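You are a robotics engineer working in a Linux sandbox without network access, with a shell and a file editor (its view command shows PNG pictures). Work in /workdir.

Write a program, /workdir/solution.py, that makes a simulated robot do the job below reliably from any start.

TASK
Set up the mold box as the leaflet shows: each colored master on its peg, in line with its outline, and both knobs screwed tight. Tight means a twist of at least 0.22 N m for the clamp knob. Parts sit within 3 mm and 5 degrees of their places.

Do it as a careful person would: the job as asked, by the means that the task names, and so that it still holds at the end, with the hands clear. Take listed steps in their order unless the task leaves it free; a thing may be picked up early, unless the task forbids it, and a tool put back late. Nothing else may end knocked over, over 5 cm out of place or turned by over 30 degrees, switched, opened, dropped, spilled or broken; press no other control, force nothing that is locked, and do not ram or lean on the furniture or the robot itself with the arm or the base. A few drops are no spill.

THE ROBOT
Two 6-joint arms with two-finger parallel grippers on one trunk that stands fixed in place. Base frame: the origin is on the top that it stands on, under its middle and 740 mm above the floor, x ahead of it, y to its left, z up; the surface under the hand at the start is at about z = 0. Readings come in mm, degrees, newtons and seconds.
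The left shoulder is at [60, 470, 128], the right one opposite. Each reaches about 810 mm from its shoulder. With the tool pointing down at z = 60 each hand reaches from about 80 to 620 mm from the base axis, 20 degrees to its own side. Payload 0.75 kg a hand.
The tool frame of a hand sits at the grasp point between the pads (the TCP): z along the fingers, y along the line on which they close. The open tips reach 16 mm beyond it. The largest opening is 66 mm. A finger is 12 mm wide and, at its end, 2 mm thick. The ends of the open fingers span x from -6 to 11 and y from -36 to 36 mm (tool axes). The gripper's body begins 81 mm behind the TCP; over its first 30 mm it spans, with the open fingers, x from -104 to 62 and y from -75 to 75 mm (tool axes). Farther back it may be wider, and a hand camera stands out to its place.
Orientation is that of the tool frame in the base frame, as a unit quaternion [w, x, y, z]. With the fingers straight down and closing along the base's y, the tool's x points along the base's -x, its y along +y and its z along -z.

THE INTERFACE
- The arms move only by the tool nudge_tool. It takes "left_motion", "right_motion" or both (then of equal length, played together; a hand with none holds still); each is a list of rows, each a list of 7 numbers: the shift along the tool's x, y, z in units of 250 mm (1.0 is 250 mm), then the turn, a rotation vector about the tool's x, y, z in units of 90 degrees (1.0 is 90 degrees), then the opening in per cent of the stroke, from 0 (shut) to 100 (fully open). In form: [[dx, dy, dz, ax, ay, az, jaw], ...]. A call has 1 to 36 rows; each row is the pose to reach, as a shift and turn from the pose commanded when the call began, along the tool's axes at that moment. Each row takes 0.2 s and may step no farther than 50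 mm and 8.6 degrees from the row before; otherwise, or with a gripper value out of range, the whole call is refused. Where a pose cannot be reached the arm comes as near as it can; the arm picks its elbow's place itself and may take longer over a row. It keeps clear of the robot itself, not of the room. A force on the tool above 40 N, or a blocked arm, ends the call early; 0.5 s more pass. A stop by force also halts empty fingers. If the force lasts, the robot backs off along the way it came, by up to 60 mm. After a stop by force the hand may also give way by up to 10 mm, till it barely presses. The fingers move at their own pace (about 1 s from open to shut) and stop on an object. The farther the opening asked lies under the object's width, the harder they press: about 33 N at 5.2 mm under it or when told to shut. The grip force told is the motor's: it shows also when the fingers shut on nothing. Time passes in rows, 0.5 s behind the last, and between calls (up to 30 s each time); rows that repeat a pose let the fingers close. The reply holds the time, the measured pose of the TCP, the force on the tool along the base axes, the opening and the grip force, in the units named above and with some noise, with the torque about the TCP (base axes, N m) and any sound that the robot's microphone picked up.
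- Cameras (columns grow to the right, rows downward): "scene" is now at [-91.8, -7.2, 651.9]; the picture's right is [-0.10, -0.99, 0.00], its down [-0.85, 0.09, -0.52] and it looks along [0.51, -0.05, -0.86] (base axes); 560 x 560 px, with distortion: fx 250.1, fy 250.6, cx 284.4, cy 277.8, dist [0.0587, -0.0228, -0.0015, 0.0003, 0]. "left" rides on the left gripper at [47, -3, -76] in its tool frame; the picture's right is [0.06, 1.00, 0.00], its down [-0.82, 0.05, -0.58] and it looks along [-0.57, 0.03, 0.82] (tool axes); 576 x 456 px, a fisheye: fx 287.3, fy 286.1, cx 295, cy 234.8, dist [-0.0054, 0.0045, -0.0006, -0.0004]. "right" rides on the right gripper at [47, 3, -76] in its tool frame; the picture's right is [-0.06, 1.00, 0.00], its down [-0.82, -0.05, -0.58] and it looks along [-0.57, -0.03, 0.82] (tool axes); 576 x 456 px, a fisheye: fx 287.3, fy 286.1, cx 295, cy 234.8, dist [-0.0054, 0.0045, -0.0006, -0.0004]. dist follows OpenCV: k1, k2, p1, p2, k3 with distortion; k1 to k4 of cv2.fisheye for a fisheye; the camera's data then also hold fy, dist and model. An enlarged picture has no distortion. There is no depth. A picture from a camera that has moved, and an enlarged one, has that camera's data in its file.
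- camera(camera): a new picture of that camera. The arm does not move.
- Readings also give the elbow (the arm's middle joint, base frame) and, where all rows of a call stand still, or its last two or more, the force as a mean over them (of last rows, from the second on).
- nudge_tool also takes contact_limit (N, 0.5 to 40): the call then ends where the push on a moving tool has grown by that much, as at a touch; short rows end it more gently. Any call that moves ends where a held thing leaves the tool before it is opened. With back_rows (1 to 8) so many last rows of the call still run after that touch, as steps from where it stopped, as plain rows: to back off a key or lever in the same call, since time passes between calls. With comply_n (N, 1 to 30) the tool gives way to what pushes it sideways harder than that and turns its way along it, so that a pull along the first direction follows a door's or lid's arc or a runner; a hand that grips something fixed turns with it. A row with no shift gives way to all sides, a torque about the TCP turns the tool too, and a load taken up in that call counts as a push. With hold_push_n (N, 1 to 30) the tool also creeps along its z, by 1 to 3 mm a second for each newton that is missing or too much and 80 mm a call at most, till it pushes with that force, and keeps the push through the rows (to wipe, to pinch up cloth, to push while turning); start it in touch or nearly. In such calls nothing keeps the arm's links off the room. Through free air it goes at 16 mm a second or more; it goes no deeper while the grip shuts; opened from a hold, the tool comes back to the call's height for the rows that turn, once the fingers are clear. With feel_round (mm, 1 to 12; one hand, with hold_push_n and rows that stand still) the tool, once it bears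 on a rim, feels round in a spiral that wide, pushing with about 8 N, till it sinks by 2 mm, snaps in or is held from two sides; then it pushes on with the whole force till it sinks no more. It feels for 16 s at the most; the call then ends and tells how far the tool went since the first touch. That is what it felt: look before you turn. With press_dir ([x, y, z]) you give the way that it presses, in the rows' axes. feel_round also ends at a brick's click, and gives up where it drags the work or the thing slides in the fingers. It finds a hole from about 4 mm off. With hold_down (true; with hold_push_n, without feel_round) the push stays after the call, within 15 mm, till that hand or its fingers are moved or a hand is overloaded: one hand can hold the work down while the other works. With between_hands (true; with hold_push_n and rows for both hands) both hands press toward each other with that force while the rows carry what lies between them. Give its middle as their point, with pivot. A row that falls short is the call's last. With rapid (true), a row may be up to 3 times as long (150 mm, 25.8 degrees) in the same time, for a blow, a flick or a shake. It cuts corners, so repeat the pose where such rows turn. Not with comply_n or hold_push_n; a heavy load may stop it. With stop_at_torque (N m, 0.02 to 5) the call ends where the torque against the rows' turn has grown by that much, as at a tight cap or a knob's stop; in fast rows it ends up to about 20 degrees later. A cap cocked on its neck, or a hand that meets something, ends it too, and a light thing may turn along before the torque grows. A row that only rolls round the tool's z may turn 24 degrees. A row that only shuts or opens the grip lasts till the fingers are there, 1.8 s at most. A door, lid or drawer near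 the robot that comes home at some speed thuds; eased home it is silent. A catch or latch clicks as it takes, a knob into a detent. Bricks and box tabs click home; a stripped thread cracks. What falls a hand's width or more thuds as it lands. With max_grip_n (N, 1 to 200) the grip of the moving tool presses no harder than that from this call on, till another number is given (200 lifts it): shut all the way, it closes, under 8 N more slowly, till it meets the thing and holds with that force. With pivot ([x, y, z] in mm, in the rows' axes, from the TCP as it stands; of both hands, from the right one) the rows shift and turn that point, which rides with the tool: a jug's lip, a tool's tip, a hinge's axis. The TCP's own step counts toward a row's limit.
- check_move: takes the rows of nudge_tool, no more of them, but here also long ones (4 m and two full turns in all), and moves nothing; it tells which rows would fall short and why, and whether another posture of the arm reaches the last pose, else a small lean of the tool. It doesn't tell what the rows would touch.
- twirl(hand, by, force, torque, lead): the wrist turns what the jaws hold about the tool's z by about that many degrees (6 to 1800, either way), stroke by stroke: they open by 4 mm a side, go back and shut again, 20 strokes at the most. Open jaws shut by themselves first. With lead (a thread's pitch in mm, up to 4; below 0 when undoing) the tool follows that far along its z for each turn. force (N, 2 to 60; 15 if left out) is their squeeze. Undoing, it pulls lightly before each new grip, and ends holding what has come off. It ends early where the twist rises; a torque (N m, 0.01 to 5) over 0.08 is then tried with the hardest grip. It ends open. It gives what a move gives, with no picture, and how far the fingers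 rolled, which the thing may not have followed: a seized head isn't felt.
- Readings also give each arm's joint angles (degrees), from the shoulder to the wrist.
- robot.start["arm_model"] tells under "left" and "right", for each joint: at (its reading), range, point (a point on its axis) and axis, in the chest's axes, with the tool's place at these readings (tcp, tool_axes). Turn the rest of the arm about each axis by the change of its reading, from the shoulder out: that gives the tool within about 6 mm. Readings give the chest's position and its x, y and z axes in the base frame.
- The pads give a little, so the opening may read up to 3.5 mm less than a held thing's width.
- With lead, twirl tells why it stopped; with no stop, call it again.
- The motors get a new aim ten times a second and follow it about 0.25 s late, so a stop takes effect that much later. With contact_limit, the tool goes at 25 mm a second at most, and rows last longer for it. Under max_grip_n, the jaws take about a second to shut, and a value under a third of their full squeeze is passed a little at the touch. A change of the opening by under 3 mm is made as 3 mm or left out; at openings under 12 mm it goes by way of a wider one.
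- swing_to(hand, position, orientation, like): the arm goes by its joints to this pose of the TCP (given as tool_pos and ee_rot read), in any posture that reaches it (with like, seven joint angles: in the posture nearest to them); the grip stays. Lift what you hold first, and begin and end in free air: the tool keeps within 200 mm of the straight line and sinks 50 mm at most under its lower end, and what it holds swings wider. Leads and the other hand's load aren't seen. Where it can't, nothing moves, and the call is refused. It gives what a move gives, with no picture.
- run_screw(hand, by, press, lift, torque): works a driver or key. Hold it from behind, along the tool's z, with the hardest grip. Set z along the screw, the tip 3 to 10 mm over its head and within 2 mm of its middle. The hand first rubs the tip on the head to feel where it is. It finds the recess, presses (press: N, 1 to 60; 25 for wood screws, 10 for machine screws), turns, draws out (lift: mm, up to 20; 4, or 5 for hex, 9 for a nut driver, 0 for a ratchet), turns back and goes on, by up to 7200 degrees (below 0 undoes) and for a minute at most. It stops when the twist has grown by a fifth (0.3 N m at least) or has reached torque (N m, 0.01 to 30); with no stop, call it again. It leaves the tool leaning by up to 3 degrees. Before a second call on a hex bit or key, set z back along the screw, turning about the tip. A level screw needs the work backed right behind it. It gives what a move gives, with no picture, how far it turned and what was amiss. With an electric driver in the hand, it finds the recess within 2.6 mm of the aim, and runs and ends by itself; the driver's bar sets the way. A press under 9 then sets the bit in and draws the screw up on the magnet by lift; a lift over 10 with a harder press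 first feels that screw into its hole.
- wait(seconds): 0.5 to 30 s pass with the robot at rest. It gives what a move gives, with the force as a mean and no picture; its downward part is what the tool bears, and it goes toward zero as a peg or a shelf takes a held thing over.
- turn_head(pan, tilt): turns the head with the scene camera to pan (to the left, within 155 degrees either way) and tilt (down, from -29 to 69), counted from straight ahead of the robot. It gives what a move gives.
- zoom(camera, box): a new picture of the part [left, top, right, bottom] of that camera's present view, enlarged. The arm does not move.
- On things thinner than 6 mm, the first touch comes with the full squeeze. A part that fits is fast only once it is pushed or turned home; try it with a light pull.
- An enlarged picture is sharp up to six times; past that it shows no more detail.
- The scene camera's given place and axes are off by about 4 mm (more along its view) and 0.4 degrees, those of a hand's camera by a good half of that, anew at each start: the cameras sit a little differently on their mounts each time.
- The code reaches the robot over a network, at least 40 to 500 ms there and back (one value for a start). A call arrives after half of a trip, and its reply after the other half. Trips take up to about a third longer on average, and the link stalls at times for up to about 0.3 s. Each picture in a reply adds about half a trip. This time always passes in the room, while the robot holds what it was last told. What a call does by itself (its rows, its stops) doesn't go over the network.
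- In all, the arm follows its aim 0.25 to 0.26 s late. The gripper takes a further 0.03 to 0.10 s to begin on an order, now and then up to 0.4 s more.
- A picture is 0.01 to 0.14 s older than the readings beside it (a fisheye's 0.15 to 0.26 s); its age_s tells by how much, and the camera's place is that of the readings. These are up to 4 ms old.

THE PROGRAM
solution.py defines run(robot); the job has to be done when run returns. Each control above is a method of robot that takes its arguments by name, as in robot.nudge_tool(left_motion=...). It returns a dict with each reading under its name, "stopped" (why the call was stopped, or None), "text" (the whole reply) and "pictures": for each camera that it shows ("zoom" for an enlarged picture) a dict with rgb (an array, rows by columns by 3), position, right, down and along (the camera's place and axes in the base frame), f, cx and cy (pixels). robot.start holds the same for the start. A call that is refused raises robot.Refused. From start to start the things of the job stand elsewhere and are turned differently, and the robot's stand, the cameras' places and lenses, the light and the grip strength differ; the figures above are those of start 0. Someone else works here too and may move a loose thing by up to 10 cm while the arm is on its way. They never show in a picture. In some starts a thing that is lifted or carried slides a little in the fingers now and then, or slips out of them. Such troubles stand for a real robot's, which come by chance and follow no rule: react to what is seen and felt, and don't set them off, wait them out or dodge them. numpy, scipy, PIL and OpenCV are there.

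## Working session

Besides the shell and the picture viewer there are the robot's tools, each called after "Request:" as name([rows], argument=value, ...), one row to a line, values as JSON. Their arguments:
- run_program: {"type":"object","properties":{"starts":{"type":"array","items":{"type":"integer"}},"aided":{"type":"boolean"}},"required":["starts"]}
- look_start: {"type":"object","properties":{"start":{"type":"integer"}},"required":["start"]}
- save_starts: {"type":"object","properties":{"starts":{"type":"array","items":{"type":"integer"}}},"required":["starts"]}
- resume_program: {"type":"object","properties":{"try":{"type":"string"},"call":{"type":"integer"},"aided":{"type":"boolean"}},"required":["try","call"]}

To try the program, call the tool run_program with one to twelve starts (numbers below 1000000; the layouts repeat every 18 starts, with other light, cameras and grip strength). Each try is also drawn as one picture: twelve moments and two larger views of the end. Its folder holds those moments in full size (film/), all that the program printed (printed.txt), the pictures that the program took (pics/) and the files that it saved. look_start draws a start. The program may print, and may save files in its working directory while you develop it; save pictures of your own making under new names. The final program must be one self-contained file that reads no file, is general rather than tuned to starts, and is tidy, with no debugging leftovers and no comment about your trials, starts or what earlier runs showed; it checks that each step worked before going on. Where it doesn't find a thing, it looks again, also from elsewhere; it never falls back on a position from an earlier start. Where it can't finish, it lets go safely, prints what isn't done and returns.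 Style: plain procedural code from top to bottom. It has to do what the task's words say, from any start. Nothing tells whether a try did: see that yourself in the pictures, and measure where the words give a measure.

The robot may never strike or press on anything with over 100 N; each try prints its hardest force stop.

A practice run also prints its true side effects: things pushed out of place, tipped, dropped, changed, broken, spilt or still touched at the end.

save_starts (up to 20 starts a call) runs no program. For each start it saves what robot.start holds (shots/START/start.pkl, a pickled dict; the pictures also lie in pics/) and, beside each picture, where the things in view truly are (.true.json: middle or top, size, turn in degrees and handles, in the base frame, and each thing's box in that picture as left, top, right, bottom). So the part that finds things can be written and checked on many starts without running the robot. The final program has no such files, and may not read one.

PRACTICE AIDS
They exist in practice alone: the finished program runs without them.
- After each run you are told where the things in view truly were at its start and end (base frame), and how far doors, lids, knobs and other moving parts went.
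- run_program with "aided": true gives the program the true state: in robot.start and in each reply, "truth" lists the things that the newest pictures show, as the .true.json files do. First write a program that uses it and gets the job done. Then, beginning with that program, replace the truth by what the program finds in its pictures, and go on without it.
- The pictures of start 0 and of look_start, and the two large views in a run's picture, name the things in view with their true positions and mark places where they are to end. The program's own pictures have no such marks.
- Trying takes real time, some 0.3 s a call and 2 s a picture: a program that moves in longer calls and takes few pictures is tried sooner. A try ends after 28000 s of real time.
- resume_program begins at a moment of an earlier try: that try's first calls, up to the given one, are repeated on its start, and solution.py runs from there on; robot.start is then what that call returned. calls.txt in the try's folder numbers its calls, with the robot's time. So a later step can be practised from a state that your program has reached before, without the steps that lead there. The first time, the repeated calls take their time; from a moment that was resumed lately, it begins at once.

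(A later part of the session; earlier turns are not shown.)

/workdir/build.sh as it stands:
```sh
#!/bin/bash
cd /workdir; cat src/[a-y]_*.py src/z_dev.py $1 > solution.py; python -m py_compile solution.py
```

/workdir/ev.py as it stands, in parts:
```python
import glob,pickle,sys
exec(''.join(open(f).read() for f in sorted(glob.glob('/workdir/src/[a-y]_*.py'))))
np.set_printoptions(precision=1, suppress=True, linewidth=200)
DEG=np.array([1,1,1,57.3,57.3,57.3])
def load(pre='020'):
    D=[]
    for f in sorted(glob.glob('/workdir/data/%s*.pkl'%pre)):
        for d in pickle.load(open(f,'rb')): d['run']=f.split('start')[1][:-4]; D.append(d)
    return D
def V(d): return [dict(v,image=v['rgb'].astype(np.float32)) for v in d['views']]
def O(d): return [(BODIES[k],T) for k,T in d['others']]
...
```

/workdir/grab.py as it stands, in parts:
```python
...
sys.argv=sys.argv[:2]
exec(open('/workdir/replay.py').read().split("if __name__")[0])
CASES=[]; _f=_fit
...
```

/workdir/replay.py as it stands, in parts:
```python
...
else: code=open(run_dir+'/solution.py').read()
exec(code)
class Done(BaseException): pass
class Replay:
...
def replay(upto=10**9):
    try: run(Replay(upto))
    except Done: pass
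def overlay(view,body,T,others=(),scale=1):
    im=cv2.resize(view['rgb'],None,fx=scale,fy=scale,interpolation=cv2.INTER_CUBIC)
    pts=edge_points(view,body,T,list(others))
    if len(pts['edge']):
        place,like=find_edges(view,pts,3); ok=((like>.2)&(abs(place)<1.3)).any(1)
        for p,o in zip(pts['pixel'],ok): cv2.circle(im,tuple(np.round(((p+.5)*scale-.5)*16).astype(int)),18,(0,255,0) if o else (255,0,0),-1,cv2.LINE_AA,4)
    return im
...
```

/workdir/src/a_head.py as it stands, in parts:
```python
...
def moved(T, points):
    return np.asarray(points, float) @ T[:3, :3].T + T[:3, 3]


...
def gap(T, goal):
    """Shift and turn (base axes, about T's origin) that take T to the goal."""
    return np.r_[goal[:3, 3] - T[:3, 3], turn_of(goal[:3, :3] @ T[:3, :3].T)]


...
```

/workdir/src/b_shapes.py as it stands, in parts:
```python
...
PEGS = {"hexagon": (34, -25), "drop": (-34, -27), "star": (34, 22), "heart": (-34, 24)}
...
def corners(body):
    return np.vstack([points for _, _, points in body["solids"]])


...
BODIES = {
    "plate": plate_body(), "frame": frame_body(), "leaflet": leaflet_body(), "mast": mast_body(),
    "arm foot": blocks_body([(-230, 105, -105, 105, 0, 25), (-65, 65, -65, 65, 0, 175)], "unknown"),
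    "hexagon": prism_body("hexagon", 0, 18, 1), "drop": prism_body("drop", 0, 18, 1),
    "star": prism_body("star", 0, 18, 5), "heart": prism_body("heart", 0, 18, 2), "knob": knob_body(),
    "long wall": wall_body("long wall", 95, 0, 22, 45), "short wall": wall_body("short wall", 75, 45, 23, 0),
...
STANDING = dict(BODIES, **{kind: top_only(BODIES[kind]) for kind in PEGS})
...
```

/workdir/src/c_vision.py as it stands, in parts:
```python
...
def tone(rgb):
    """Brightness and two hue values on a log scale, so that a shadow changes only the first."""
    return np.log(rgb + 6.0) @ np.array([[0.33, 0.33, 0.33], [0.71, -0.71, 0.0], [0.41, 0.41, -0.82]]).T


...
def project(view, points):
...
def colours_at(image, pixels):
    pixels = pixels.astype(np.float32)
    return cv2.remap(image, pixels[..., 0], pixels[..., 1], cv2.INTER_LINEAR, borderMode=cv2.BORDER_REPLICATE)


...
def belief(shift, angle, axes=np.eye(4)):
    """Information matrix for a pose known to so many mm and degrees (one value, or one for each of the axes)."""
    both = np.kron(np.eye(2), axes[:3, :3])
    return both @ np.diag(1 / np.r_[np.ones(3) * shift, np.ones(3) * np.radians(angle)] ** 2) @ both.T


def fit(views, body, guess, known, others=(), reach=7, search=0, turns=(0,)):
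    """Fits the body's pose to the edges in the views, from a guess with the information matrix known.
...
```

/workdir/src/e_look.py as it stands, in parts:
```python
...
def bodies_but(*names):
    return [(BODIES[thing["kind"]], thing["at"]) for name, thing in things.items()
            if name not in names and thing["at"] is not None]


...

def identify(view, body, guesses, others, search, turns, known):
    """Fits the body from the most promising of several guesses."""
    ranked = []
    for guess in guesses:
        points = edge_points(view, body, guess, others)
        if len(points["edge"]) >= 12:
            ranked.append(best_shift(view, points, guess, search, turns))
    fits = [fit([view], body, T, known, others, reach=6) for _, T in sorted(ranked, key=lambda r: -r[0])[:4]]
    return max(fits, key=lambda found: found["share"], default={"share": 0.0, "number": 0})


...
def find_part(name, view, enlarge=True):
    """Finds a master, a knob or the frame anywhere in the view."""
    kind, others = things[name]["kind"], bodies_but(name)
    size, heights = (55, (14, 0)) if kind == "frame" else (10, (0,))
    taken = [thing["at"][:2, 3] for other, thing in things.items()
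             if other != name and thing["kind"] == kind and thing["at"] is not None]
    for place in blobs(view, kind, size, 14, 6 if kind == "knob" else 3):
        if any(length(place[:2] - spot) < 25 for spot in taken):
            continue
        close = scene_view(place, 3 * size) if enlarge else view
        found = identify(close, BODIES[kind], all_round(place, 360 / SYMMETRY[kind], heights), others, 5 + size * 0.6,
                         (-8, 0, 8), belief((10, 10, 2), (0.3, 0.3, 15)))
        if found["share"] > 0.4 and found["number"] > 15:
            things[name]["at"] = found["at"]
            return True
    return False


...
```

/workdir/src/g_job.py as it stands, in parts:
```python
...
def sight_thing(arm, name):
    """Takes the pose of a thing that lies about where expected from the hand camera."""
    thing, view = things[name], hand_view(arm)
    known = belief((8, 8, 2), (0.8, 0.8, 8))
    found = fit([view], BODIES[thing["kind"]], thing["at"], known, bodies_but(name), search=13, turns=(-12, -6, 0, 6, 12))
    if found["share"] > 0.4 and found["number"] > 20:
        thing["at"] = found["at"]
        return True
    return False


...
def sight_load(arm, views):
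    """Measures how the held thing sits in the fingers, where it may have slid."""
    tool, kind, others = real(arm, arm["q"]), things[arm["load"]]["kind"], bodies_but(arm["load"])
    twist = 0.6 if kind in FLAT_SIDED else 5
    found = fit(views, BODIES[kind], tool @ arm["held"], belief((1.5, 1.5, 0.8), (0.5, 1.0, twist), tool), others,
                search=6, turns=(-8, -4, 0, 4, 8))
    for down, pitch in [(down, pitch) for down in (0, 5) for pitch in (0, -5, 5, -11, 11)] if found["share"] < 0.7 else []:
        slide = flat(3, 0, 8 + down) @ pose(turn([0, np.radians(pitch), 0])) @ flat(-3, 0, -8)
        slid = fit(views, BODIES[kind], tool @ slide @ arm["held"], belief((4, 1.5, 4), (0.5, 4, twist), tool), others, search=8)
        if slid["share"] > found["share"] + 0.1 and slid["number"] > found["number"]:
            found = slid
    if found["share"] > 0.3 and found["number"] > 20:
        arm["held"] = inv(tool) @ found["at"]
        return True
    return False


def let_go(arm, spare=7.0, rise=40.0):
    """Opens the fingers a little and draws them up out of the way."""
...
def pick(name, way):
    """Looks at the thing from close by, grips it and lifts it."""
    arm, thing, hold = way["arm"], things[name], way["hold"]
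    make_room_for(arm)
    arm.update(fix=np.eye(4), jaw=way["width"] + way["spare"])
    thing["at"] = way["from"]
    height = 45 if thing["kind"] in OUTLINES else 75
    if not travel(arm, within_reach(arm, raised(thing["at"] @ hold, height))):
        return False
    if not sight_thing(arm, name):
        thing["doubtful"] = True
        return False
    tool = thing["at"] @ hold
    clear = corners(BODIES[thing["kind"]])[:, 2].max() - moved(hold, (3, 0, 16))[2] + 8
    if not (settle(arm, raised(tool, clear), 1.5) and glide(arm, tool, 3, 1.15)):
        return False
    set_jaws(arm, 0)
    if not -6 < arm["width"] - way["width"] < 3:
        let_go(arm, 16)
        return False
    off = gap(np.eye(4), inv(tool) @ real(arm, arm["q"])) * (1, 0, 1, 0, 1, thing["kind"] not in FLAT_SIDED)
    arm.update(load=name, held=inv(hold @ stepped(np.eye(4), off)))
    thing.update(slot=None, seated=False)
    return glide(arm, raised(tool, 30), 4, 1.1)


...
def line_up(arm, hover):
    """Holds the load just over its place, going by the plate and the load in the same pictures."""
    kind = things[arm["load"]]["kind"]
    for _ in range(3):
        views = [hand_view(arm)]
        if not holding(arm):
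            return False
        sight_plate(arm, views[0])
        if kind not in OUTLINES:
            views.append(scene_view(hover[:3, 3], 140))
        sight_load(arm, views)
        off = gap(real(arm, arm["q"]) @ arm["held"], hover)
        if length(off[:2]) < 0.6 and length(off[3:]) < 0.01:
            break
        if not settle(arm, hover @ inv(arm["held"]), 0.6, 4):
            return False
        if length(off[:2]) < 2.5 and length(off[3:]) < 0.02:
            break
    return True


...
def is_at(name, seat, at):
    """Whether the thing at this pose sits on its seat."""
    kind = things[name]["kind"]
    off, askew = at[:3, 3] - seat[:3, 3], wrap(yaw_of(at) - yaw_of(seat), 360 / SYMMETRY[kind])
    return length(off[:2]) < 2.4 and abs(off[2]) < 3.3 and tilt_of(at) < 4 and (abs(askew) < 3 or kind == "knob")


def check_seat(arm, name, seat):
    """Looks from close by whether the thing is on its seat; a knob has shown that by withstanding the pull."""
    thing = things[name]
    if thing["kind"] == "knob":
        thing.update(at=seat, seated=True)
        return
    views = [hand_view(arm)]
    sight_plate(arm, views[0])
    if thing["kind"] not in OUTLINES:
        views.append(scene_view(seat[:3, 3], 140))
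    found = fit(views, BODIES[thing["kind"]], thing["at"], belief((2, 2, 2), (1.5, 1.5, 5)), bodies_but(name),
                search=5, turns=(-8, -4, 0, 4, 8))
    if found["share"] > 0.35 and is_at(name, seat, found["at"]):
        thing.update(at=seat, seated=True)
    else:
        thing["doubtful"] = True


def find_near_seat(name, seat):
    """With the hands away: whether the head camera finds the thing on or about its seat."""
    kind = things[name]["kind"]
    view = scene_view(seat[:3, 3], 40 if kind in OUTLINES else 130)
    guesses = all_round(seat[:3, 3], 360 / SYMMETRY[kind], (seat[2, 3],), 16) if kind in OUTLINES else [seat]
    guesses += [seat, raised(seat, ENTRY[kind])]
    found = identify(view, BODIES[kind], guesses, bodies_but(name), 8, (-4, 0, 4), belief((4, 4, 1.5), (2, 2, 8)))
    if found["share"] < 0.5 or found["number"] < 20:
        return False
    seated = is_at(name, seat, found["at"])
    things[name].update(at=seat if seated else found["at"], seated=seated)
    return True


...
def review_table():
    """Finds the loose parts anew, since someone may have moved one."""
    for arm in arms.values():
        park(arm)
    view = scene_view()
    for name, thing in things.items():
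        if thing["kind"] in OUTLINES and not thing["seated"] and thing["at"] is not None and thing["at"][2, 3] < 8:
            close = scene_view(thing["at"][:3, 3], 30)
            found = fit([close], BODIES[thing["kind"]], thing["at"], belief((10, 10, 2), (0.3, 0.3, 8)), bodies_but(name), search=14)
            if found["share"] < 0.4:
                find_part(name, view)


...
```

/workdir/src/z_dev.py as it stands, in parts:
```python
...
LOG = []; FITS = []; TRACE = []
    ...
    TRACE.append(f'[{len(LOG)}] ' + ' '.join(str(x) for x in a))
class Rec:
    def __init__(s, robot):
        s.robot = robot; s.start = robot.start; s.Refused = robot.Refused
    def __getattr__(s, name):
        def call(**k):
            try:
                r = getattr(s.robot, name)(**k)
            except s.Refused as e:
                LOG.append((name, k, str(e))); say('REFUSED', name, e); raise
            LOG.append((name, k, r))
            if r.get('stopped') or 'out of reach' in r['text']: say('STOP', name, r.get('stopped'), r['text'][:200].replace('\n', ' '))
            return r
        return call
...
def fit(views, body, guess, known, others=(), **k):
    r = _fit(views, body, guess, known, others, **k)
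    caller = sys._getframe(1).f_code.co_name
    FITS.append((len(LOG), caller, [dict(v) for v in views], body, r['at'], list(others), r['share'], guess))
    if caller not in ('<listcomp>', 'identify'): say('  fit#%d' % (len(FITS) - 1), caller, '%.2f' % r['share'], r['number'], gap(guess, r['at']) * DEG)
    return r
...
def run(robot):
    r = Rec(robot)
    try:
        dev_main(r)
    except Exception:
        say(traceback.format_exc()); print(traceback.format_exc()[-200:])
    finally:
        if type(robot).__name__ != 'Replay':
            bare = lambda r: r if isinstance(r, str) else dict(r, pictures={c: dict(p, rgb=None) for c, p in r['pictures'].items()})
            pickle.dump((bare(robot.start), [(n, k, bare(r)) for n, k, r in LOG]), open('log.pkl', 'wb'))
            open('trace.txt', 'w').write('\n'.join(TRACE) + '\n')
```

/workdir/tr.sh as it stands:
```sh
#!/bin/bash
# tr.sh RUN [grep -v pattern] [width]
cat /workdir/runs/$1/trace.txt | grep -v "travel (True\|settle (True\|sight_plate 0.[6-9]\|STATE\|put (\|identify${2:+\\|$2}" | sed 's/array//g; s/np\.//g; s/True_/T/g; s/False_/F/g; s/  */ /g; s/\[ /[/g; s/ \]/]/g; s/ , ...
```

```bash
cd /workdir; python - <<'EOF'
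def sub(f,a,b,n=1):
    s=open('/workdir/src/'+f).read(); assert s.count(a)>=1,(f,a); open('/workdir/src/'+f,'w').write(s.replace(a,b))
sub('e_look.py','''def identify(view, body, guesses''','''def painted(view, body, T):
    """Whether a master shows its colour inside its outline too, as the printed one does not."""
    ends, paint = corners(body), tone(body["solids"][0][1])[1:]
    inside = colours_at(view["image"], project(view, moved(T, (ends + ends.mean(0)) / 2))[None])[0]
    return not body["shiny"] or tone(np.median(inside, axis=0))[1:] @ paint > 0.4 * paint @ paint


def identify(view, body, guesses''')
sub('e_look.py','''    return max(fits, key=''','''    fits = [found for found in fits if painted(view, body, found["at"])]
    return max(fits, key=''')
sub('e_look.py','identify(close, BODIES[kind],','identify(close, STANDING[kind],')
sub('g_job.py','found = fit([view], BODIES[thing["kind"]], thing["at"], known,','found = fit([view], STANDING[thing["kind"]], thing["at"], known,')
sub('g_job.py','if found["share"] < 0.7 else []:','if found["share"] < 0.35 else []:')
sub('g_job.py','''        if slid["share"] > found["share"] + 0.1 and slid["number"] > found["number"]:''','''        if slid["share"] > max(found["share"], 0.5) and slid["number"] > found["number"]:''')
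sub('g_job.py','''    found = fit(views, BODIES[thing["kind"]], thing["at"], belief((2, 2, 2), (1.5, 1.5, 5)), bodies_but(name),
                search=5, turns=(-8, -4, 0, 4, 8))''','''    known = belief((2, 2, 0.7), (0.8, 0.8, 5)) if thing["kind"] in PEGS else belief(2, (1.5, 1.5, 5))
    found = fit(views, STANDING[thing["kind"]], seat, known, bodies_but(name), search=5, turns=(-8, -4, 0, 4, 8))''')
sub('g_job.py','(abs(askew) < 3 or','(abs(askew) < 3.5 or')
sub('g_job.py','identify(view, BODIES[kind], guesses, bodies_but(name), 8, (-4, 0, 4), belief((4, 4, 1.5), (2, 2, 8)))','identify(view, STANDING[kind], guesses, bodies_but(name), 8, (-4, 0, 4), belief((4, 4, 1), (2, 2, 8)))')
sub('g_job.py','fit([close], BODIES[thing["kind"]]','fit([close], STANDING[thing["kind"]]')
sub('g_job.py','''    for _ in range(3):
        if not line_up(arm, hover):''','''    for _ in range(2 if kind in PEGS else 3):
        if not line_up(arm, hover):''')
sub('g_job.py','''        let_go(arm, 16)
        return False
    off =''','''        let_go(arm, 16)
        thing["doubtful"] = True
        return False
    off =''')
EOF
cat > t31.py <<'EOF'
exec(open('ev.py').read())
D=load(); sh=[]
for d in D:
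    if d['kind']=='knob' and d['what']=='thing':
        r=fit(V(d),BODIES['knob'],d['guess'],belief((8,8,2),(0.8,0.8,8)),O(d),search=13,turns=(-12,-6,0,6,12)); print(r['share'],gap(d['at'],r['at'])*DEG)
EOF
python t31.py; ./build.sh empty.py
```

```text
(no output)
```

Request:
run_program(starts=[32,33,34,35,36,37,38,39,40,41,42,43])

```text
start 32: the program did not end by itself; ended at 772 s after 258 calls; force stops 0; side effects: none; picture: runs/021_start32/film.png
truly, at the start (base frame, mm): heart master middle [479.0, -307.0, 9.0], turned -138.0 degrees; star master middle [557.0, -430.0, 9.0], turned 118.0 degrees; drop master middle [160.0, -144.0, 9.0], turned -167.0 degrees; hexagon master middle [423.0, -223.0, 9.0], turned -76.0 degrees; long wall middle [210.0, 268.0, 29.0], turned -108.0 degrees; short wall middle [170.0, 281.0, 29.0], turned -108.0 degrees; long wall middle [290.0, 243.0, 29.0], turned -108.0 degrees; short wall middle [250.0, 255.0, 29.0], turned -108.0 degrees; clamp frame middle [278.0, -330.0, 18.0], turned -69.0 degrees; clamp knob middle [151.0, 138.0, 10.0], turned 11.0 degrees; clamp knob middle [404.0, 323.0, 10.0], turned 140.0 degrees; wall rack middle [230.0, 262.0, 9.0], turned -108.0 degrees; frame rest middle [278.0, -330.0, 7.0], turned -69.0 degrees; leaflet middle [628.0, -15.0, 133.0], turned -88.0 degrees
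truly, at the end (base frame, mm): heart master middle [308.0, -16.0, 27.0], turned -90.0 degrees; star master middle [306.0, -85.0, 27.0], turned 126.0 degrees; drop master middle [261.0, -16.0, 27.0], turned -90.0 degrees; hexagon master middle [260.0, -84.0, 27.0], turned 30.0 degrees; long wall middle [231.0, -49.0, 35.0], turned -90.0 degrees; short wall middle [285.0, 25.0, 35.0], turned 0.0 degrees; long wall middle [339.0, -49.0, 35.0], turned -90.0 degrees; short wall middle [285.0, -124.0, 35.0], turned -180.0 degrees; clamp frame middle [264.0, -47.0, 61.0], turned -91.0 degrees; clamp knob middle [151.0, 138.0, 10.0], turned 11.0 degrees; clamp knob middle [404.0, 323.0, 10.0], turned 140.0 degrees; frame rest middle [278.0, -330.0, 7.0], turned -68.0 degrees; wall rack middle [220.0, 267.0, 9.0], turned -108.0 degrees

start 33: the program ran to its end; ended at 1592 s after 548 calls; force stops 0; side effects: none; picture: runs/021_start33/film.png
truly, at the start (base frame, mm): heart master middle [436.0, -98.0, 9.0], turned 157.0 degrees; star master middle [419.0, -170.0, 9.0], turned 131.0 degrees; drop master middle [353.0, -385.0, 9.0], turned 46.0 degrees; hexagon master middle [85.0, -17.0, 9.0], turned -131.0 degrees; long wall middle [331.0, 359.0, 29.0], turned -96.0 degrees; short wall middle [290.0, 363.0, 29.0], turned -96.0 degrees; long wall middle [415.0, 351.0, 29.0], turned -96.0 degrees; short wall middle [373.0, 355.0, 29.0], turned -96.0 degrees; clamp frame middle [306.0, -213.0, 18.0], turned -89.0 degrees; clamp knob middle [162.0, 82.0, 10.0], turned -2.0 degrees; clamp knob middle [553.0, 398.0, 10.0], turned -119.0 degrees; wall rack middle [352.0, 357.0, 9.0], turned -96.0 degrees; frame rest middle [306.0, -213.0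, 7.0], turned -89.0 degrees; leaflet middle [609.0, 101.0, 133.0], turned -82.0 degrees
truly, at the end (base frame, mm): heart master middle [307.0, 84.0, 27.0], turned -91.0 degrees; star master middle [305.0, 15.0, 27.0], turned 127.0 degrees; drop master middle [260.0, 84.0, 27.0], turned -93.0 degrees; hexagon master middle [260.0, 16.0, 27.0], turned 89.0 degrees; long wall middle [231.0, 50.0, 34.0], turned -90.0 degrees; short wall middle [285.0, 124.0, 34.0], turned 0.0 degrees; long wall middle [339.0, 50.0, 34.0], turned -90.0 degrees; short wall middle [285.0, -25.0, 34.0], turned 0.0 degrees; clamp frame middle [285.0, 51.0, 61.0], turned -90.0 degrees; clamp knob middle [285.0, -52.0, 74.0], turned -35.0 degrees; clamp knob middle [285.0, 152.0, 74.0], turned 63.0 degrees; wall rack middle [352.0, 357.0, 9.0], turned -97.0 degrees; frame rest middle [306.0, -213.0, 7.0], turned -89.0 degrees; leaflet middle [609.0, 101.0, 133.0], turned -82.0 degrees
Not done: the drop has left its place.

start 34: the program ran to its end; ended at 1808 s after 618 calls; force stops 0; side effects: none; picture: runs/021_start34/film.png
truly, at the start (base frame, mm): heart master middle [330.0, -433.0, 9.0], turned 96.0 degrees; star master middle [362.0, -314.0, 9.0], turned 35.0 degrees; drop master middle [398.0, -78.0, 9.0], turned 106.0 degrees; hexagon master middle [428.0, -155.0, 9.0], turned 63.0 degrees; long wall middle [212.0, 252.0, 29.0], turned -91.0 degrees; short wall middle [170.0, 253.0, 29.0], turned -91.0 degrees; long wall middle [296.0, 250.0, 29.0], turned -91.0 degrees; short wall middle [254.0, 251.0, 29.0], turned -91.0 degrees; clamp frame middle [213.0, -272.0, 18.0], turned -84.0 degrees; clamp knob middle [372.0, 64.0, 10.0],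 turned -124.0 degrees; clamp knob middle [111.0, 156.0, 10.0], turned -90.0 degrees; frame rest middle [213.0, -271.0, 7.0], turned -84.0 degrees; wall rack middle [233.0, 251.0, 9.0], turned -91.0 degrees; leaflet middle [578.0, -42.0, 133.0], turned -87.0 degrees
truly, at the end (base frame, mm): heart master middle [258.0, -16.0, 27.0], turned -90.0 degrees; star master middle [255.0, -83.0, 27.0], turned 54.0 degrees; drop master middle [211.0, -16.0, 27.0], turned -90.0 degrees; hexagon master middle [210.0, -84.0, 27.0], turned 30.0 degrees; long wall middle [181.0, -50.0, 34.0], turned -90.0 degrees; short wall middle [235.0, 24.0, 34.0], turned 0.0 degrees; long wall middle [290.0, -50.0, 34.0], turned -90.0 degrees; short wall middle [235.0, -124.0, 34.0], turned 180.0 degrees; clamp frame middle [235.0, -49.0, 61.0], turned -90.0 degrees; clamp knob middle [235.0, -152.0, 74.0], turned -147.0 degrees; clamp knob middle [235.0, 52.0, 74.0], turned -50.0 degrees; frame rest middle [213.0, -271.0, 7.0], turned -84.0 degrees; wall rack middle [228.0, 252.0, 9.0], turned -92.0 degrees
Not done: the star has left its place.

start 35: the program ran to its end; ended at 1694 s after 541 calls; force stops 0; side effects: none; picture: runs/021_start35/film.png
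truly, at the start (base frame, mm): heart master middle [382.0, -262.0, 9.0], turned 100.0 degrees; star master middle [108.0, -230.0, 9.0], turned 40.0 degrees; drop master middle [408.0, -381.0, 9.0], turned -34.0 degrees; hexagon master middle [228.0, -454.0, 9.0], turned -54.0 degrees; long wall middle [214.0, 265.0, 29.0], turned -70.0 degrees; short wall middle [175.0, 251.0, 29.0], turned -70.0 degrees; long wall middle [293.0, 294.0, 29.0], turned -70.0 degrees; short wall middle [254.0, 280.0, 29.0], turned -70.0 degrees; clamp frame middle [252.0, -271.0, 18.0], turned -97.0 degrees; clamp knob middle [110.0, 28.0, 10.0], turned 128.0 degrees; clamp knob middle [387.0, 316.0, 10.0], turned 129.0 degrees; frame rest middle [252.0, -271.0, 7.0], turned -97.0 degrees; wall rack middle [234.0, 273.0, 9.0], turned -70.0 degrees; leaflet middle [556.0, 44.0, 133.0], turned -104.0 degrees
truly, at the end (base frame, mm): heart master middle [258.0, 34.0, 27.0], turned -90.0 degrees; star master middle [258.0, -32.0, 27.0], turned -18.0 degrees; drop master middle [211.0, 34.0, 27.0], turned -90.0 degrees; hexagon master middle [210.0, -34.0, 27.0], turned 30.0 degrees; long wall middle [180.0, 0.0, 34.0], turned -90.0 degrees; short wall middle [235.0, 74.0, 34.0], turned 0.0 degrees; long wall middle [289.0, 0.0, 34.0], turned -90.0 degrees; short wall middle [235.0, -74.0, 34.0], turned 0.0 degrees; clamp frame middle [234.0, 0.0, 61.0], turned -90.0 degrees; clamp knob middle [235.0, -102.0, 74.0], turned -86.0 degrees; clamp knob middle [235.0, 102.0, 74.0], turned 171.0 degrees; frame rest middle [252.0, -271.0, 7.0], turned -97.0 degrees; wall rack middle [232.0, 272.0, 9.0], turned -69.0 degrees
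Not done: the drop has left its place.

start 36: the program ran to its end; ended at 1810 s after 586 calls; force stops 0; side effects: none; picture: runs/021_start36/film.png
truly, at the start (base frame, mm): heart master middle [7.0, -194.0, 9.0], turned 49.0 degrees; star master middle [546.0, -288.0, 9.0], turned -133.0 degrees; drop master middle [51.0, -95.0, 9.0], turned 44.0 degrees; hexagon master middle [526.0, -353.0, 9.0], turned -165.0 degrees; long wall middle [240.0, 267.0, 29.0], turned -89.0 degrees; short wall middle [198.0, 266.0, 29.0], turned -89.0 degrees; long wall middle [324.0, 268.0, 29.0], turned -89.0 degrees; short wall middle [282.0, 267.0, 29.0], turned -89.0 degrees; clamp frame middle [239.0, -306.0, 18.0], turned -95.0 degrees; clamp knob middle [84.0, 304.0, 10.0], turned 170.0 degrees; clamp knob middle [410.0, 237.0, 10.0], turned -169.0 degrees; wall rack middle [261.0, 267.0, 9.0], turned -89.0 degrees; leaflet middle [573.0, 82.0, 133.0], turned -97.0 degrees; frame rest middle [239.0, -306.0, 7.0], turned -95.0 degrees
truly, at the end (base frame, mm): heart master middle [257.0, 34.0, 27.0], turned -92.0 degrees; star master middle [259.0, -34.0, 27.0], turned -89.0 degrees; drop master middle [211.0, 34.0, 27.0], turned -88.0 degrees; hexagon master middle [210.0, -34.0, 27.0], turned -150.0 degrees; long wall middle [181.0, 0.0, 34.0], turned -90.0 degrees; short wall middle [235.0, 74.0, 34.0], turned 0.0 degrees; long wall middle [289.0, 0.0, 34.0], turned -90.0 degrees; short wall middle [235.0, -75.0, 34.0], turned 0.0 degrees; clamp frame middle [235.0, -1.0, 61.0], turned -90.0 degrees; clamp knob middle [235.0, 102.0, 74.0], turned -97.0 degrees; clamp knob middle [235.0, -102.0, 74.0], turned 43.0 degrees; frame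 rest middle [239.0, -306.0, 7.0], turned -95.0 degrees; wall rack middle [253.0, 268.0, 9.0], turned -90.0 degrees; leaflet middle [573.0, 82.0, 133.0], turned -97.0 degrees
Not done: the drop has left its place.

start 37: the program ran to its end; ended at 1841 s after 625 calls; force stops 0; side effects: none; picture: runs/021_start37/film.png
truly, at the start (base frame, mm): heart master middle [434.0, -225.0, 9.0], turned -168.0 degrees; star master middle [412.0, 60.0, 9.0], turned 134.0 degrees; drop master middle [453.0, -392.0, 9.0], turned -67.0 degrees; hexagon master middle [388.0, -161.0, 9.0], turned -48.0 degrees; long wall middle [181.0, 248.0, 29.0], turned -79.0 degrees; short wall middle [139.0, 240.0, 29.0], turned -79.0 degrees; long wall middle [263.0, 264.0, 29.0], turned -79.0 degrees; short wall middle [222.0, 256.0, 29.0], turned -79.0 degrees; clamp frame middle [193.0, -262.0, 18.0], turned -120.0 degrees; clamp knob middle [439.0, -53.0, 10.0], turned 154.0 degrees; clamp knob middle [407.0, 194.0, 10.0], turned 122.0 degrees; frame rest middle [193.0, -262.0, 7.0], turned -120.0 degrees; wall rack middle [201.0, 252.0, 9.0], turned -79.0 degrees; leaflet middle [603.0, -82.0, 133.0], turned -87.0 degrees
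truly, at the end (base frame, mm): heart master middle [308.0, -16.0, 27.0], turned -90.0 degrees; star master middle [305.0, -85.0, 27.0], turned 126.0 degrees; drop master middle [261.0, -16.0, 27.0], turned -90.0 degrees; hexagon master middle [260.0, -84.0, 27.0], turned 30.0 degrees; long wall middle [231.0, -50.0, 34.0], turned -90.0 degrees; short wall middle [285.0, 24.0, 34.0], turned 0.0 degrees; long wall middle [339.0, -50.0, 34.0], turned -90.0 degrees; short wall middle [285.0, -124.0, 34.0], turned 180.0 degrees; clamp frame middle [285.0, -50.0, 61.0], turned -90.0 degrees; clamp knob middle [285.0, -152.0, 74.0], turned -174.0 degrees; clamp knob middle [285.0, 52.0, 74.0], turned -21.0 degrees; frame rest middle [193.0, -262.0, 7.0], turned -120.0 degrees; wall rack middle [199.0, 253.0, 9.0], turned -79.0 degrees
Not done: the star has left its place.

start 38: the program ran to its end; ended at 1782 s after 609 calls; force stops 0; side effects: none; picture: runs/021_start38/film.png
truly, at the start (base frame, mm): heart master middle [333.0, -146.0, 9.0], turned 168.0 degrees; star master middle [470.0, -51.0, 9.0], turned 15.0 degrees; drop master middle [412.0, -242.0, 9.0], turned -107.0 degrees; hexagon master middle [482.0, -401.0, 9.0], turned -153.0 degrees; long wall middle [322.0, 314.0, 29.0], turned -109.0 degrees; short wall middle [282.0, 328.0, 29.0], turned -109.0 degrees; long wall middle [401.0, 287.0, 29.0], turned -109.0 degrees; short wall middle [361.0, 301.0, 29.0], turned -109.0 degrees; clamp frame middle [171.0, -251.0, 18.0], turned -59.0 degrees; clamp knob middle [476.0, 266.0, 10.0], turned 42.0 degrees; clamp knob middle [149.0, 159.0, 10.0], turned -159.0 degrees; wall rack middle [341.0, 308.0, 9.0], turned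 -109.0 degrees; frame rest middle [171.0, -251.0, 7.0], turned -59.0 degrees; leaflet middle [633.0, 106.0, 133.0], turned -88.0 degrees
truly, at the end (base frame, mm): heart master middle [308.0, 84.0, 27.0], turned -90.0 degrees; star master middle [306.0, 18.0, 27.0], turned 54.0 degrees; drop master middle [260.0, 84.0, 27.0], turned -89.0 degrees; hexagon master middle [260.0, 16.0, 27.0], turned -150.0 degrees; long wall middle [231.0, 50.0, 34.0], turned -90.0 degrees; short wall middle [284.0, 124.0, 34.0], turned 0.0 degrees; long wall middle [340.0, 50.0, 34.0], turned -90.0 degrees; short wall middle [285.0, -24.0, 34.0], turned 0.0 degrees; clamp frame middle [286.0, 51.0, 61.0], turned -90.0 degrees; clamp knob middle [285.0, 152.0, 74.0], turned 150.0 degrees; clamp knob middle [285.0, -52.0, 74.0], turned -86.0 degrees; wall rack middle [336.0, 309.0, 9.0], turned -110.0 degrees; frame rest middle [171.0, -251.0, 7.0], turned -59.0 degrees
Not done: the star has left its place.

start 39: the program ran to its end; ended at 2000 s after 650 calls; force stops 0; side effects: none; picture: runs/021_start39/film.png
truly, at the start (base frame, mm): heart master middle [488.0, -389.0, 9.0], turned 92.0 degrees; star master middle [43.0, -212.0, 9.0], turned 35.0 degrees; drop master middle [159.0, -20.0, 9.0], turned -134.0 degrees; hexagon master middle [153.0, -155.0, 9.0], turned -119.0 degrees; long wall middle [145.0, 236.0, 29.0], turned -104.0 degrees; short wall middle [104.0, 246.0, 29.0], turned -104.0 degrees; long wall middle [227.0, 215.0, 29.0], turned -104.0 degrees; short wall middle [186.0, 226.0, 29.0], turned -104.0 degrees; clamp frame middle [333.0, -321.0, 18.0], turned -80.0 degrees; clamp knob middle [479.0, 308.0, 10.0],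 turned -64.0 degrees; clamp knob middle [446.0, 0.0, 10.0], turned 17.0 degrees; frame rest middle [333.0, -321.0, 7.0], turned -80.0 degrees; leaflet middle [627.0, -88.0, 133.0], turned -84.0 degrees; wall rack middle [166.0, 231.0, 9.0], turned -104.0 degrees
truly, at the end (base frame, mm): heart master middle [307.0, -16.0, 27.0], turned -86.0 degrees; star master middle [308.0, -82.0, 27.0], turned -18.0 degrees; drop master middle [261.0, -16.0, 27.0], turned -88.0 degrees; hexagon master middle [260.0, -84.0, 27.0], turned -90.0 degrees; long wall middle [231.0, -50.0, 34.0], turned -90.0 degrees; short wall middle [285.0, 24.0, 34.0], turned 0.0 degrees; long wall middle [339.0, -50.0, 34.0], turned -90.0 degrees; short wall middle [285.0, -124.0, 34.0], turned -180.0 degrees; clamp frame middle [285.0, -50.0, 61.0], turned -90.0 degrees; clamp knob middle [285.0, 52.0, 74.0], turned -30.0 degrees; clamp knob middle [285.0, -152.0, 74.0], turned 113.0 degrees; frame rest middle [333.0, -321.0, 7.0], turned -80.0 degrees; wall rack middle [165.0, 232.0, 9.0], turned -105.0 degrees
The mold box is set up and both knobs are tight.

start 40: the simulator could not run this start; take another

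start 41: the program ran to its end; ended at 1878 s after 632 calls; force stops 0; side effects: none; picture: runs/021_start41/film.png
truly, at the start (base frame, mm): heart master middle [434.0, -411.0, 9.0], turned 16.0 degrees; star master middle [90.0, -140.0, 9.0], turned -146.0 degrees; drop master middle [365.0, -412.0, 9.0], turned -123.0 degrees; hexagon master middle [419.0, -264.0, 9.0], turned 92.0 degrees; long wall middle [312.0, 287.0, 29.0], turned -87.0 degrees; short wall middle [270.0, 285.0, 29.0], turned -87.0 degrees; long wall middle [396.0, 291.0, 29.0], turned -87.0 degrees; short wall middle [354.0, 289.0, 29.0], turned -87.0 degrees; clamp frame middle [278.0, -224.0, 18.0], turned -84.0 degrees; clamp knob middle [210.0, 175.0, 10.0], turned -78.0 degrees; clamp knob middle [446.0, 115.0, 10.0], turned -51.0 degrees; frame rest middle [278.0, -224.0, 7.0], turned -84.0 degrees; wall rack middle [333.0, 288.0, 9.0], turned -87.0 degrees; leaflet middle [592.0, 35.0, 133.0], turned -91.0 degrees
truly, at the end (base frame, mm): heart master middle [307.0, 34.0, 27.0], turned -90.0 degrees; star master middle [308.0, -36.0, 27.0], turned -162.0 degrees; drop master middle [261.0, 34.0, 27.0], turned -89.0 degrees; hexagon master middle [260.0, -34.0, 27.0], turned 150.0 degrees; long wall middle [231.0, 0.0, 34.0], turned -90.0 degrees; short wall middle [285.0, 74.0, 34.0], turned 0.0 degrees; long wall middle [339.0, 0.0, 34.0], turned -90.0 degrees; short wall middle [285.0, -75.0, 34.0], turned 0.0 degrees; clamp frame middle [285.0, 1.0, 61.0], turned -90.0 degrees; clamp knob middle [285.0, 102.0, 74.0], turned 33.0 degrees; clamp knob middle [285.0, -102.0, 74.0], turned 12.0 degrees; wall rack middle [331.0, 289.0, 9.0], turned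 -87.0 degrees; frame rest middle [278.0, -224.0, 7.0], turned -84.0 degrees
Not done: the star has left its place.

start 42: the program did not end by itself; ended at 655 s after 242 calls; force stops 0; side effects: none; picture: runs/021_start42/film.png
truly, at the start (base frame, mm): heart master middle [547.0, -447.0, 9.0], turned 59.0 degrees; star master middle [359.0, 117.0, 9.0], turned -35.0 degrees; drop master middle [141.0, -211.0, 9.0], turned 68.0 degrees; hexagon master middle [447.0, -244.0, 9.0], turned 147.0 degrees; long wall middle [169.0, 235.0, 29.0], turned -72.0 degrees; short wall middle [129.0, 222.0, 29.0], turned -72.0 degrees; long wall middle [249.0, 262.0, 29.0], turned -72.0 degrees; short wall middle [209.0, 249.0, 29.0], turned -72.0 degrees; clamp frame middle [331.0, -387.0, 18.0], turned -96.0 degrees; clamp knob middle [443.0, -47.0, 10.0], turned 118.0 degrees; clamp knob middle [179.0, -36.0, 10.0], turned -58.0 degrees; wall rack middle [189.0, 242.0, 9.0], turned -72.0 degrees; frame rest middle [331.0, -387.0, 7.0], turned -96.0 degrees; leaflet middle [609.0, -85.0, 133.0], turned -92.0 degrees
truly, at the end (base frame, mm): heart master middle [308.0, -16.0, 27.0], turned -90.0 degrees; star master middle [308.0, -82.0, 27.0], turned -18.0 degrees; drop master middle [261.0, -16.0, 27.0], turned -90.0 degrees; hexagon master middle [260.0, -84.0, 27.0], turned 150.0 degrees; long wall middle [231.0, -50.0, 35.0], turned -90.0 degrees; short wall middle [126.0, 221.0, 29.0], turned -71.0 degrees; long wall middle [340.0, -50.0, 35.0], turned -90.0 degrees; short wall middle [123.0, -2.0, 4.0], turned -88.0 degrees; clamp frame middle [331.0, -387.0, 18.0], turned -96.0 degrees; clamp knob middle [443.0, -47.0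, 10.0], turned 118.0 degrees; clamp knob middle [179.0, -36.0, 10.0], turned -58.0 degrees; wall rack middle [186.0, 242.0, 9.0], turned -71.0 degrees; frame rest middle [331.0, -387.0, 7.0], turned -96.0 degrees

start 43: the simulator could not run this start; take another
```

```bash
cd /workdir; free -m; ls runs/021_start32 runs/021_start42 runs/021_start40 2>&1 | head -30; tail -3 runs/021_start32/printed.txt runs/021_start42/printed.txt; tail -4 runs/021_start32/calls.txt | cut -c1-200; tail -12 runs/021_start42/calls.txt | cut -c1-150; python summ.py 021; cat /sys/fs/cgroup/memory.max /sys/fs/cgroup/memory.events 2>/dev/null
```

```text
               total        used        free      shared  buff/cache   available
Mem:            3984         342        3495          13         369        3641
Swap:              0           0           0
runs/021_start32:
calls.txt
film
film.png
pics
printed.txt
solution.py
state_drop.pkl
state_heart.pkl
state_hexagon.pkl
state_longwall1.pkl
state_longwall2.pkl
state_shortwall1.pkl
state_shortwall2.pkl
state_star.pkl

runs/021_start40:
pics
printed.txt
solution.py
state_drop.pkl
state_frame.pkl
state_heart.pkl
state_hexagon.pkl
state_knob2.pkl
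state_longwall1.pkl
state_longwall2.pkl
state_shortwall1.pkl
state_shortwall2.pkl
state_star.pkl
255 769.2 s nudge_tool
256 769.6 s zoom
257 770.8 s camera
258 771.5 s zoom
231 636.8 s camera
232 643.1 s nudge_tool
233 643.2 s camera
234 643.5 s zoom
235 643.8 s zoom
236 644.7 s zoom
237 645.3 s camera
238 645.7 s zoom
239 649.6 s nudge_tool
240 649.8 s camera
241 655.0 s nudge_tool
242 655.1 s camera
33 |he p3 |dr p3 |st p4 |he p3 |lo2 p3 |lo1 p3 |sh2 p6 |sh1 p5 |fr p4 |kn2 p3 |kn1 p3 t.16 t.45 t.31 t.30
34 |he p2 |dr p3 |st p2 |he p3 seat!@118 look |he p3 |lo2 p6 |lo1 p3 |sh2 down |sh2 p5 |sh1 p6 |fr p3 |kn2 down |kn2 p2 |kn1 p2 t.19 t.35 t.21 STOP@572:left t.43 t.29
35 |he p3 |dr p3 |st p3 |he p4 |lo2 p3 |lo1 p3 |sh2 p5 |sh1 p8 |fr p3 |kn2 p3 |kn1 p3 t.15 t.24 t.26 t.29
36 |he p3 |dr p3 |st p2 |he p3 |lo2 p4 |lo1 p6 |sh2 p6 |sh1 p5 |fr p4 seat!@260 look |fr p3 |kn2 down |kn2 p5 |kn1 p2 t.14 t.43 t.45 t.46
37 |he p2 |dr p2 |st p3 |he p3 |lo2 p3 |lo1 p3 |sh2 down |sh2 p5 |sh1 p5 |fr p3 |kn2 p2 |kn1 p4 start_thread! p4 start_thread! p2 t.17 t.43 t.30 t.27
38 |he p3 |dr p3 |st p2 |he p3 |lo2 p5! p6! p3 |lo1 p3 |sh2 p6 |sh1 p5 |fr p3 |kn1 down |kn1 p4 |kn2 p3 t.23 t.29 t.24 t.26 t.33
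39 |he p3 |dr p3 |st p3 |he p3 |lo2 p4 |lo1 STOP@164:left travel!@164 unload look |lo1 p3 |sh2 down |sh2 p5 |sh1 p5 |fr p3 |kn2 down |kn2 p3 |kn1 p3 t.15 t.24 t.23 t.29 t.30
41 |he p2 |dr p3 |st p2 |he p3 |lo2 p3 |lo1 p3 |sh2 p5 |sh1 p5 |fr p3 |kn2 down |kn2 p3 |kn1 p3 t.15 t.17 t.22 t.23 t.29 t.27tail: option used in invalid context -- 3
```

```bash
cd /workdir; python - <<'EOF'
s=open('/workdir/src/z_dev.py').read()
s=s.replace("            LOG.append((name, k, r))\n","            LOG.append((name, k, bare(r)))\n            if len(LOG) % 20 == 0 and not REPLAY: dump(s.start)\n")
s=s.replace("class Rec:","""REPLAY = False
bare = lambda r: r if isinstance(r, str) else dict(r, pictures={c: dict(p, rgb=None) for c, p in r['pictures'].items()})
def dump(start):
    pickle.dump((bare(start), LOG), open('log.pkl', 'wb'))
    open('trace.txt', 'w').write('\\n'.join(TRACE) + '\\n')
class Rec:""")
s=s.replace("[dict(v) for v in views], body, r['at'], list(others), r['share'], guess))","[dict(v, image=None) for v in views] if REPLAY else None, body, r['at'], list(others) if REPLAY else None, r['share'], guess))")
i=s.index("        if type(robot).__name__ != 'Replay':")
s=s[:i]+"        if not REPLAY: dump(robot.start)\n"
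open('/workdir/src/z_dev.py','w').write(s)
s=open('/workdir/replay.py').read()
s=s.replace("exec(code)\n","exec(code); REPLAY=True\n").replace("def overlay(view,body,T,others=(),scale=1):\n","def overlay(view,body,T,others=(),scale=1):\n    view=dict(view,image=view['rgb'].astype(np.float32))\n")
open('/workdir/replay.py','w').write(s)
import cv2,glob,numpy as np
ims=[]
for r,ns in (('021_start42',(-9,-8,-1)),('021_start32',(-8,-4,-1))):
    fs=sorted(glob.glob(f'/workdir/runs/{r}/pics/*.png'),key=lambda f:int(f.split('/')[-1].split('_')[0]))
    print([f.split('/')[-1] for f in fs[-14:]])
EOF
```

```text
['263_zoom.png', '264_zoom.png', '265_scene.png', '266_zoom.png', '268_left.png', '270_left.png', '272_scene.png', '273_zoom.png', '274_zoom.png', '275_zoom.png', '276_scene.png', '277_zoom.png', '279_left.png', '281_left.png']
['255_left.png', '256_zoom.png', '267_left.png', '268_zoom.png', '272_right.png', '278_right.png', '279_zoom.png', '285_right.png', '286_zoom.png', '298_right.png', '299_zoom.png', '302_zoom.png', '303_scene.png', '304_zoom.png']
```

```bash
cd /workdir; python - <<'EOF'
import cv2,numpy as np
fs=['021_start42/pics/272_scene','021_start42/pics/279_left','021_start32/pics/279_zoom','021_start32/pics/286_zoom','021_start32/pics/299_zoom','021_start32/pics/302_zoom']
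ims=[cv2.resize(cv2.imread(f'runs/{f}.png'),(400,400),interpolation=cv2.INTER_AREA) for f in fs]
cv2.imwrite('pics/a.png',np.vstack([np.hstack(ims[:3]),np.hstack(ims[3:])]))
EOF
sed -n 228,258p runs/021_start32/calls.txt | tr '\n' ';'; ./tr.sh 021_start39 "sight_load" | awk -F'[][]' '$2>=160 && $2<=185' | head -12
```

```text
228 687.6 s camera;229 693.7 s nudge_tool;230 696.2 s nudge_tool;231 697.8 s nudge_tool;232 700.6 s nudge_tool;233 705.4 s nudge_tool;234 705.7 s camera;235 706.4 s zoom;236 711.5 s nudge_tool;237 716.2 s nudge_tool;238 720.9 s nudge_tool;239 725.5 s nudge_tool;240 725.8 s camera;241 726.5 s zoom;242 731.7 s nudge_tool;243 736.3 s nudge_tool;244 740.9 s nudge_tool;245 745.6 s nudge_tool;246 749.0 s nudge_tool;247 751.6 s nudge_tool;248 754.0 s nudge_tool;249 756.7 s nudge_tool;250 758.5 s nudge_tool;251 760.2 s nudge_tool;252 763.1 s nudge_tool;253 763.4 s camera;254 764.0 s zoom;255 769.2 s nudge_tool;256 769.6 s zoom;257 770.8 s camera;258 771.5 s zoom;[163] pick ('long wall 1', True, ('left', 1.1, 'lean', 0, 'toolyaw', -90, 18, ([231.2, -54.2, 12., -90.2])), 7
[164] STOP nudge_tool stopped in row 5 (left hand): the held thing left the tool; the commanded pose is now th
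[164] travel (False, 'left', ([231.2, -35.1, 82.]), ([63.1, -236.4, -41.3])) 
[165] unload ('', None) 
[168] find_near_seat ('long wall 1', False) 
[172] find_part ('long wall 1', True) (2.5s)
[172] look_again ('long wall 1', True) (2.9s)
[174] fit#118 sight_thing 0.86 94 [4.1 18.4 0.2 -0.1 0.2 -0.2]
[178] pick ('long wall 1', True, ('left', 1.1, 'lean', 0, 'toolyaw', -90, 18, ([231.2, -54.2, 12., -90.2])), 7
```

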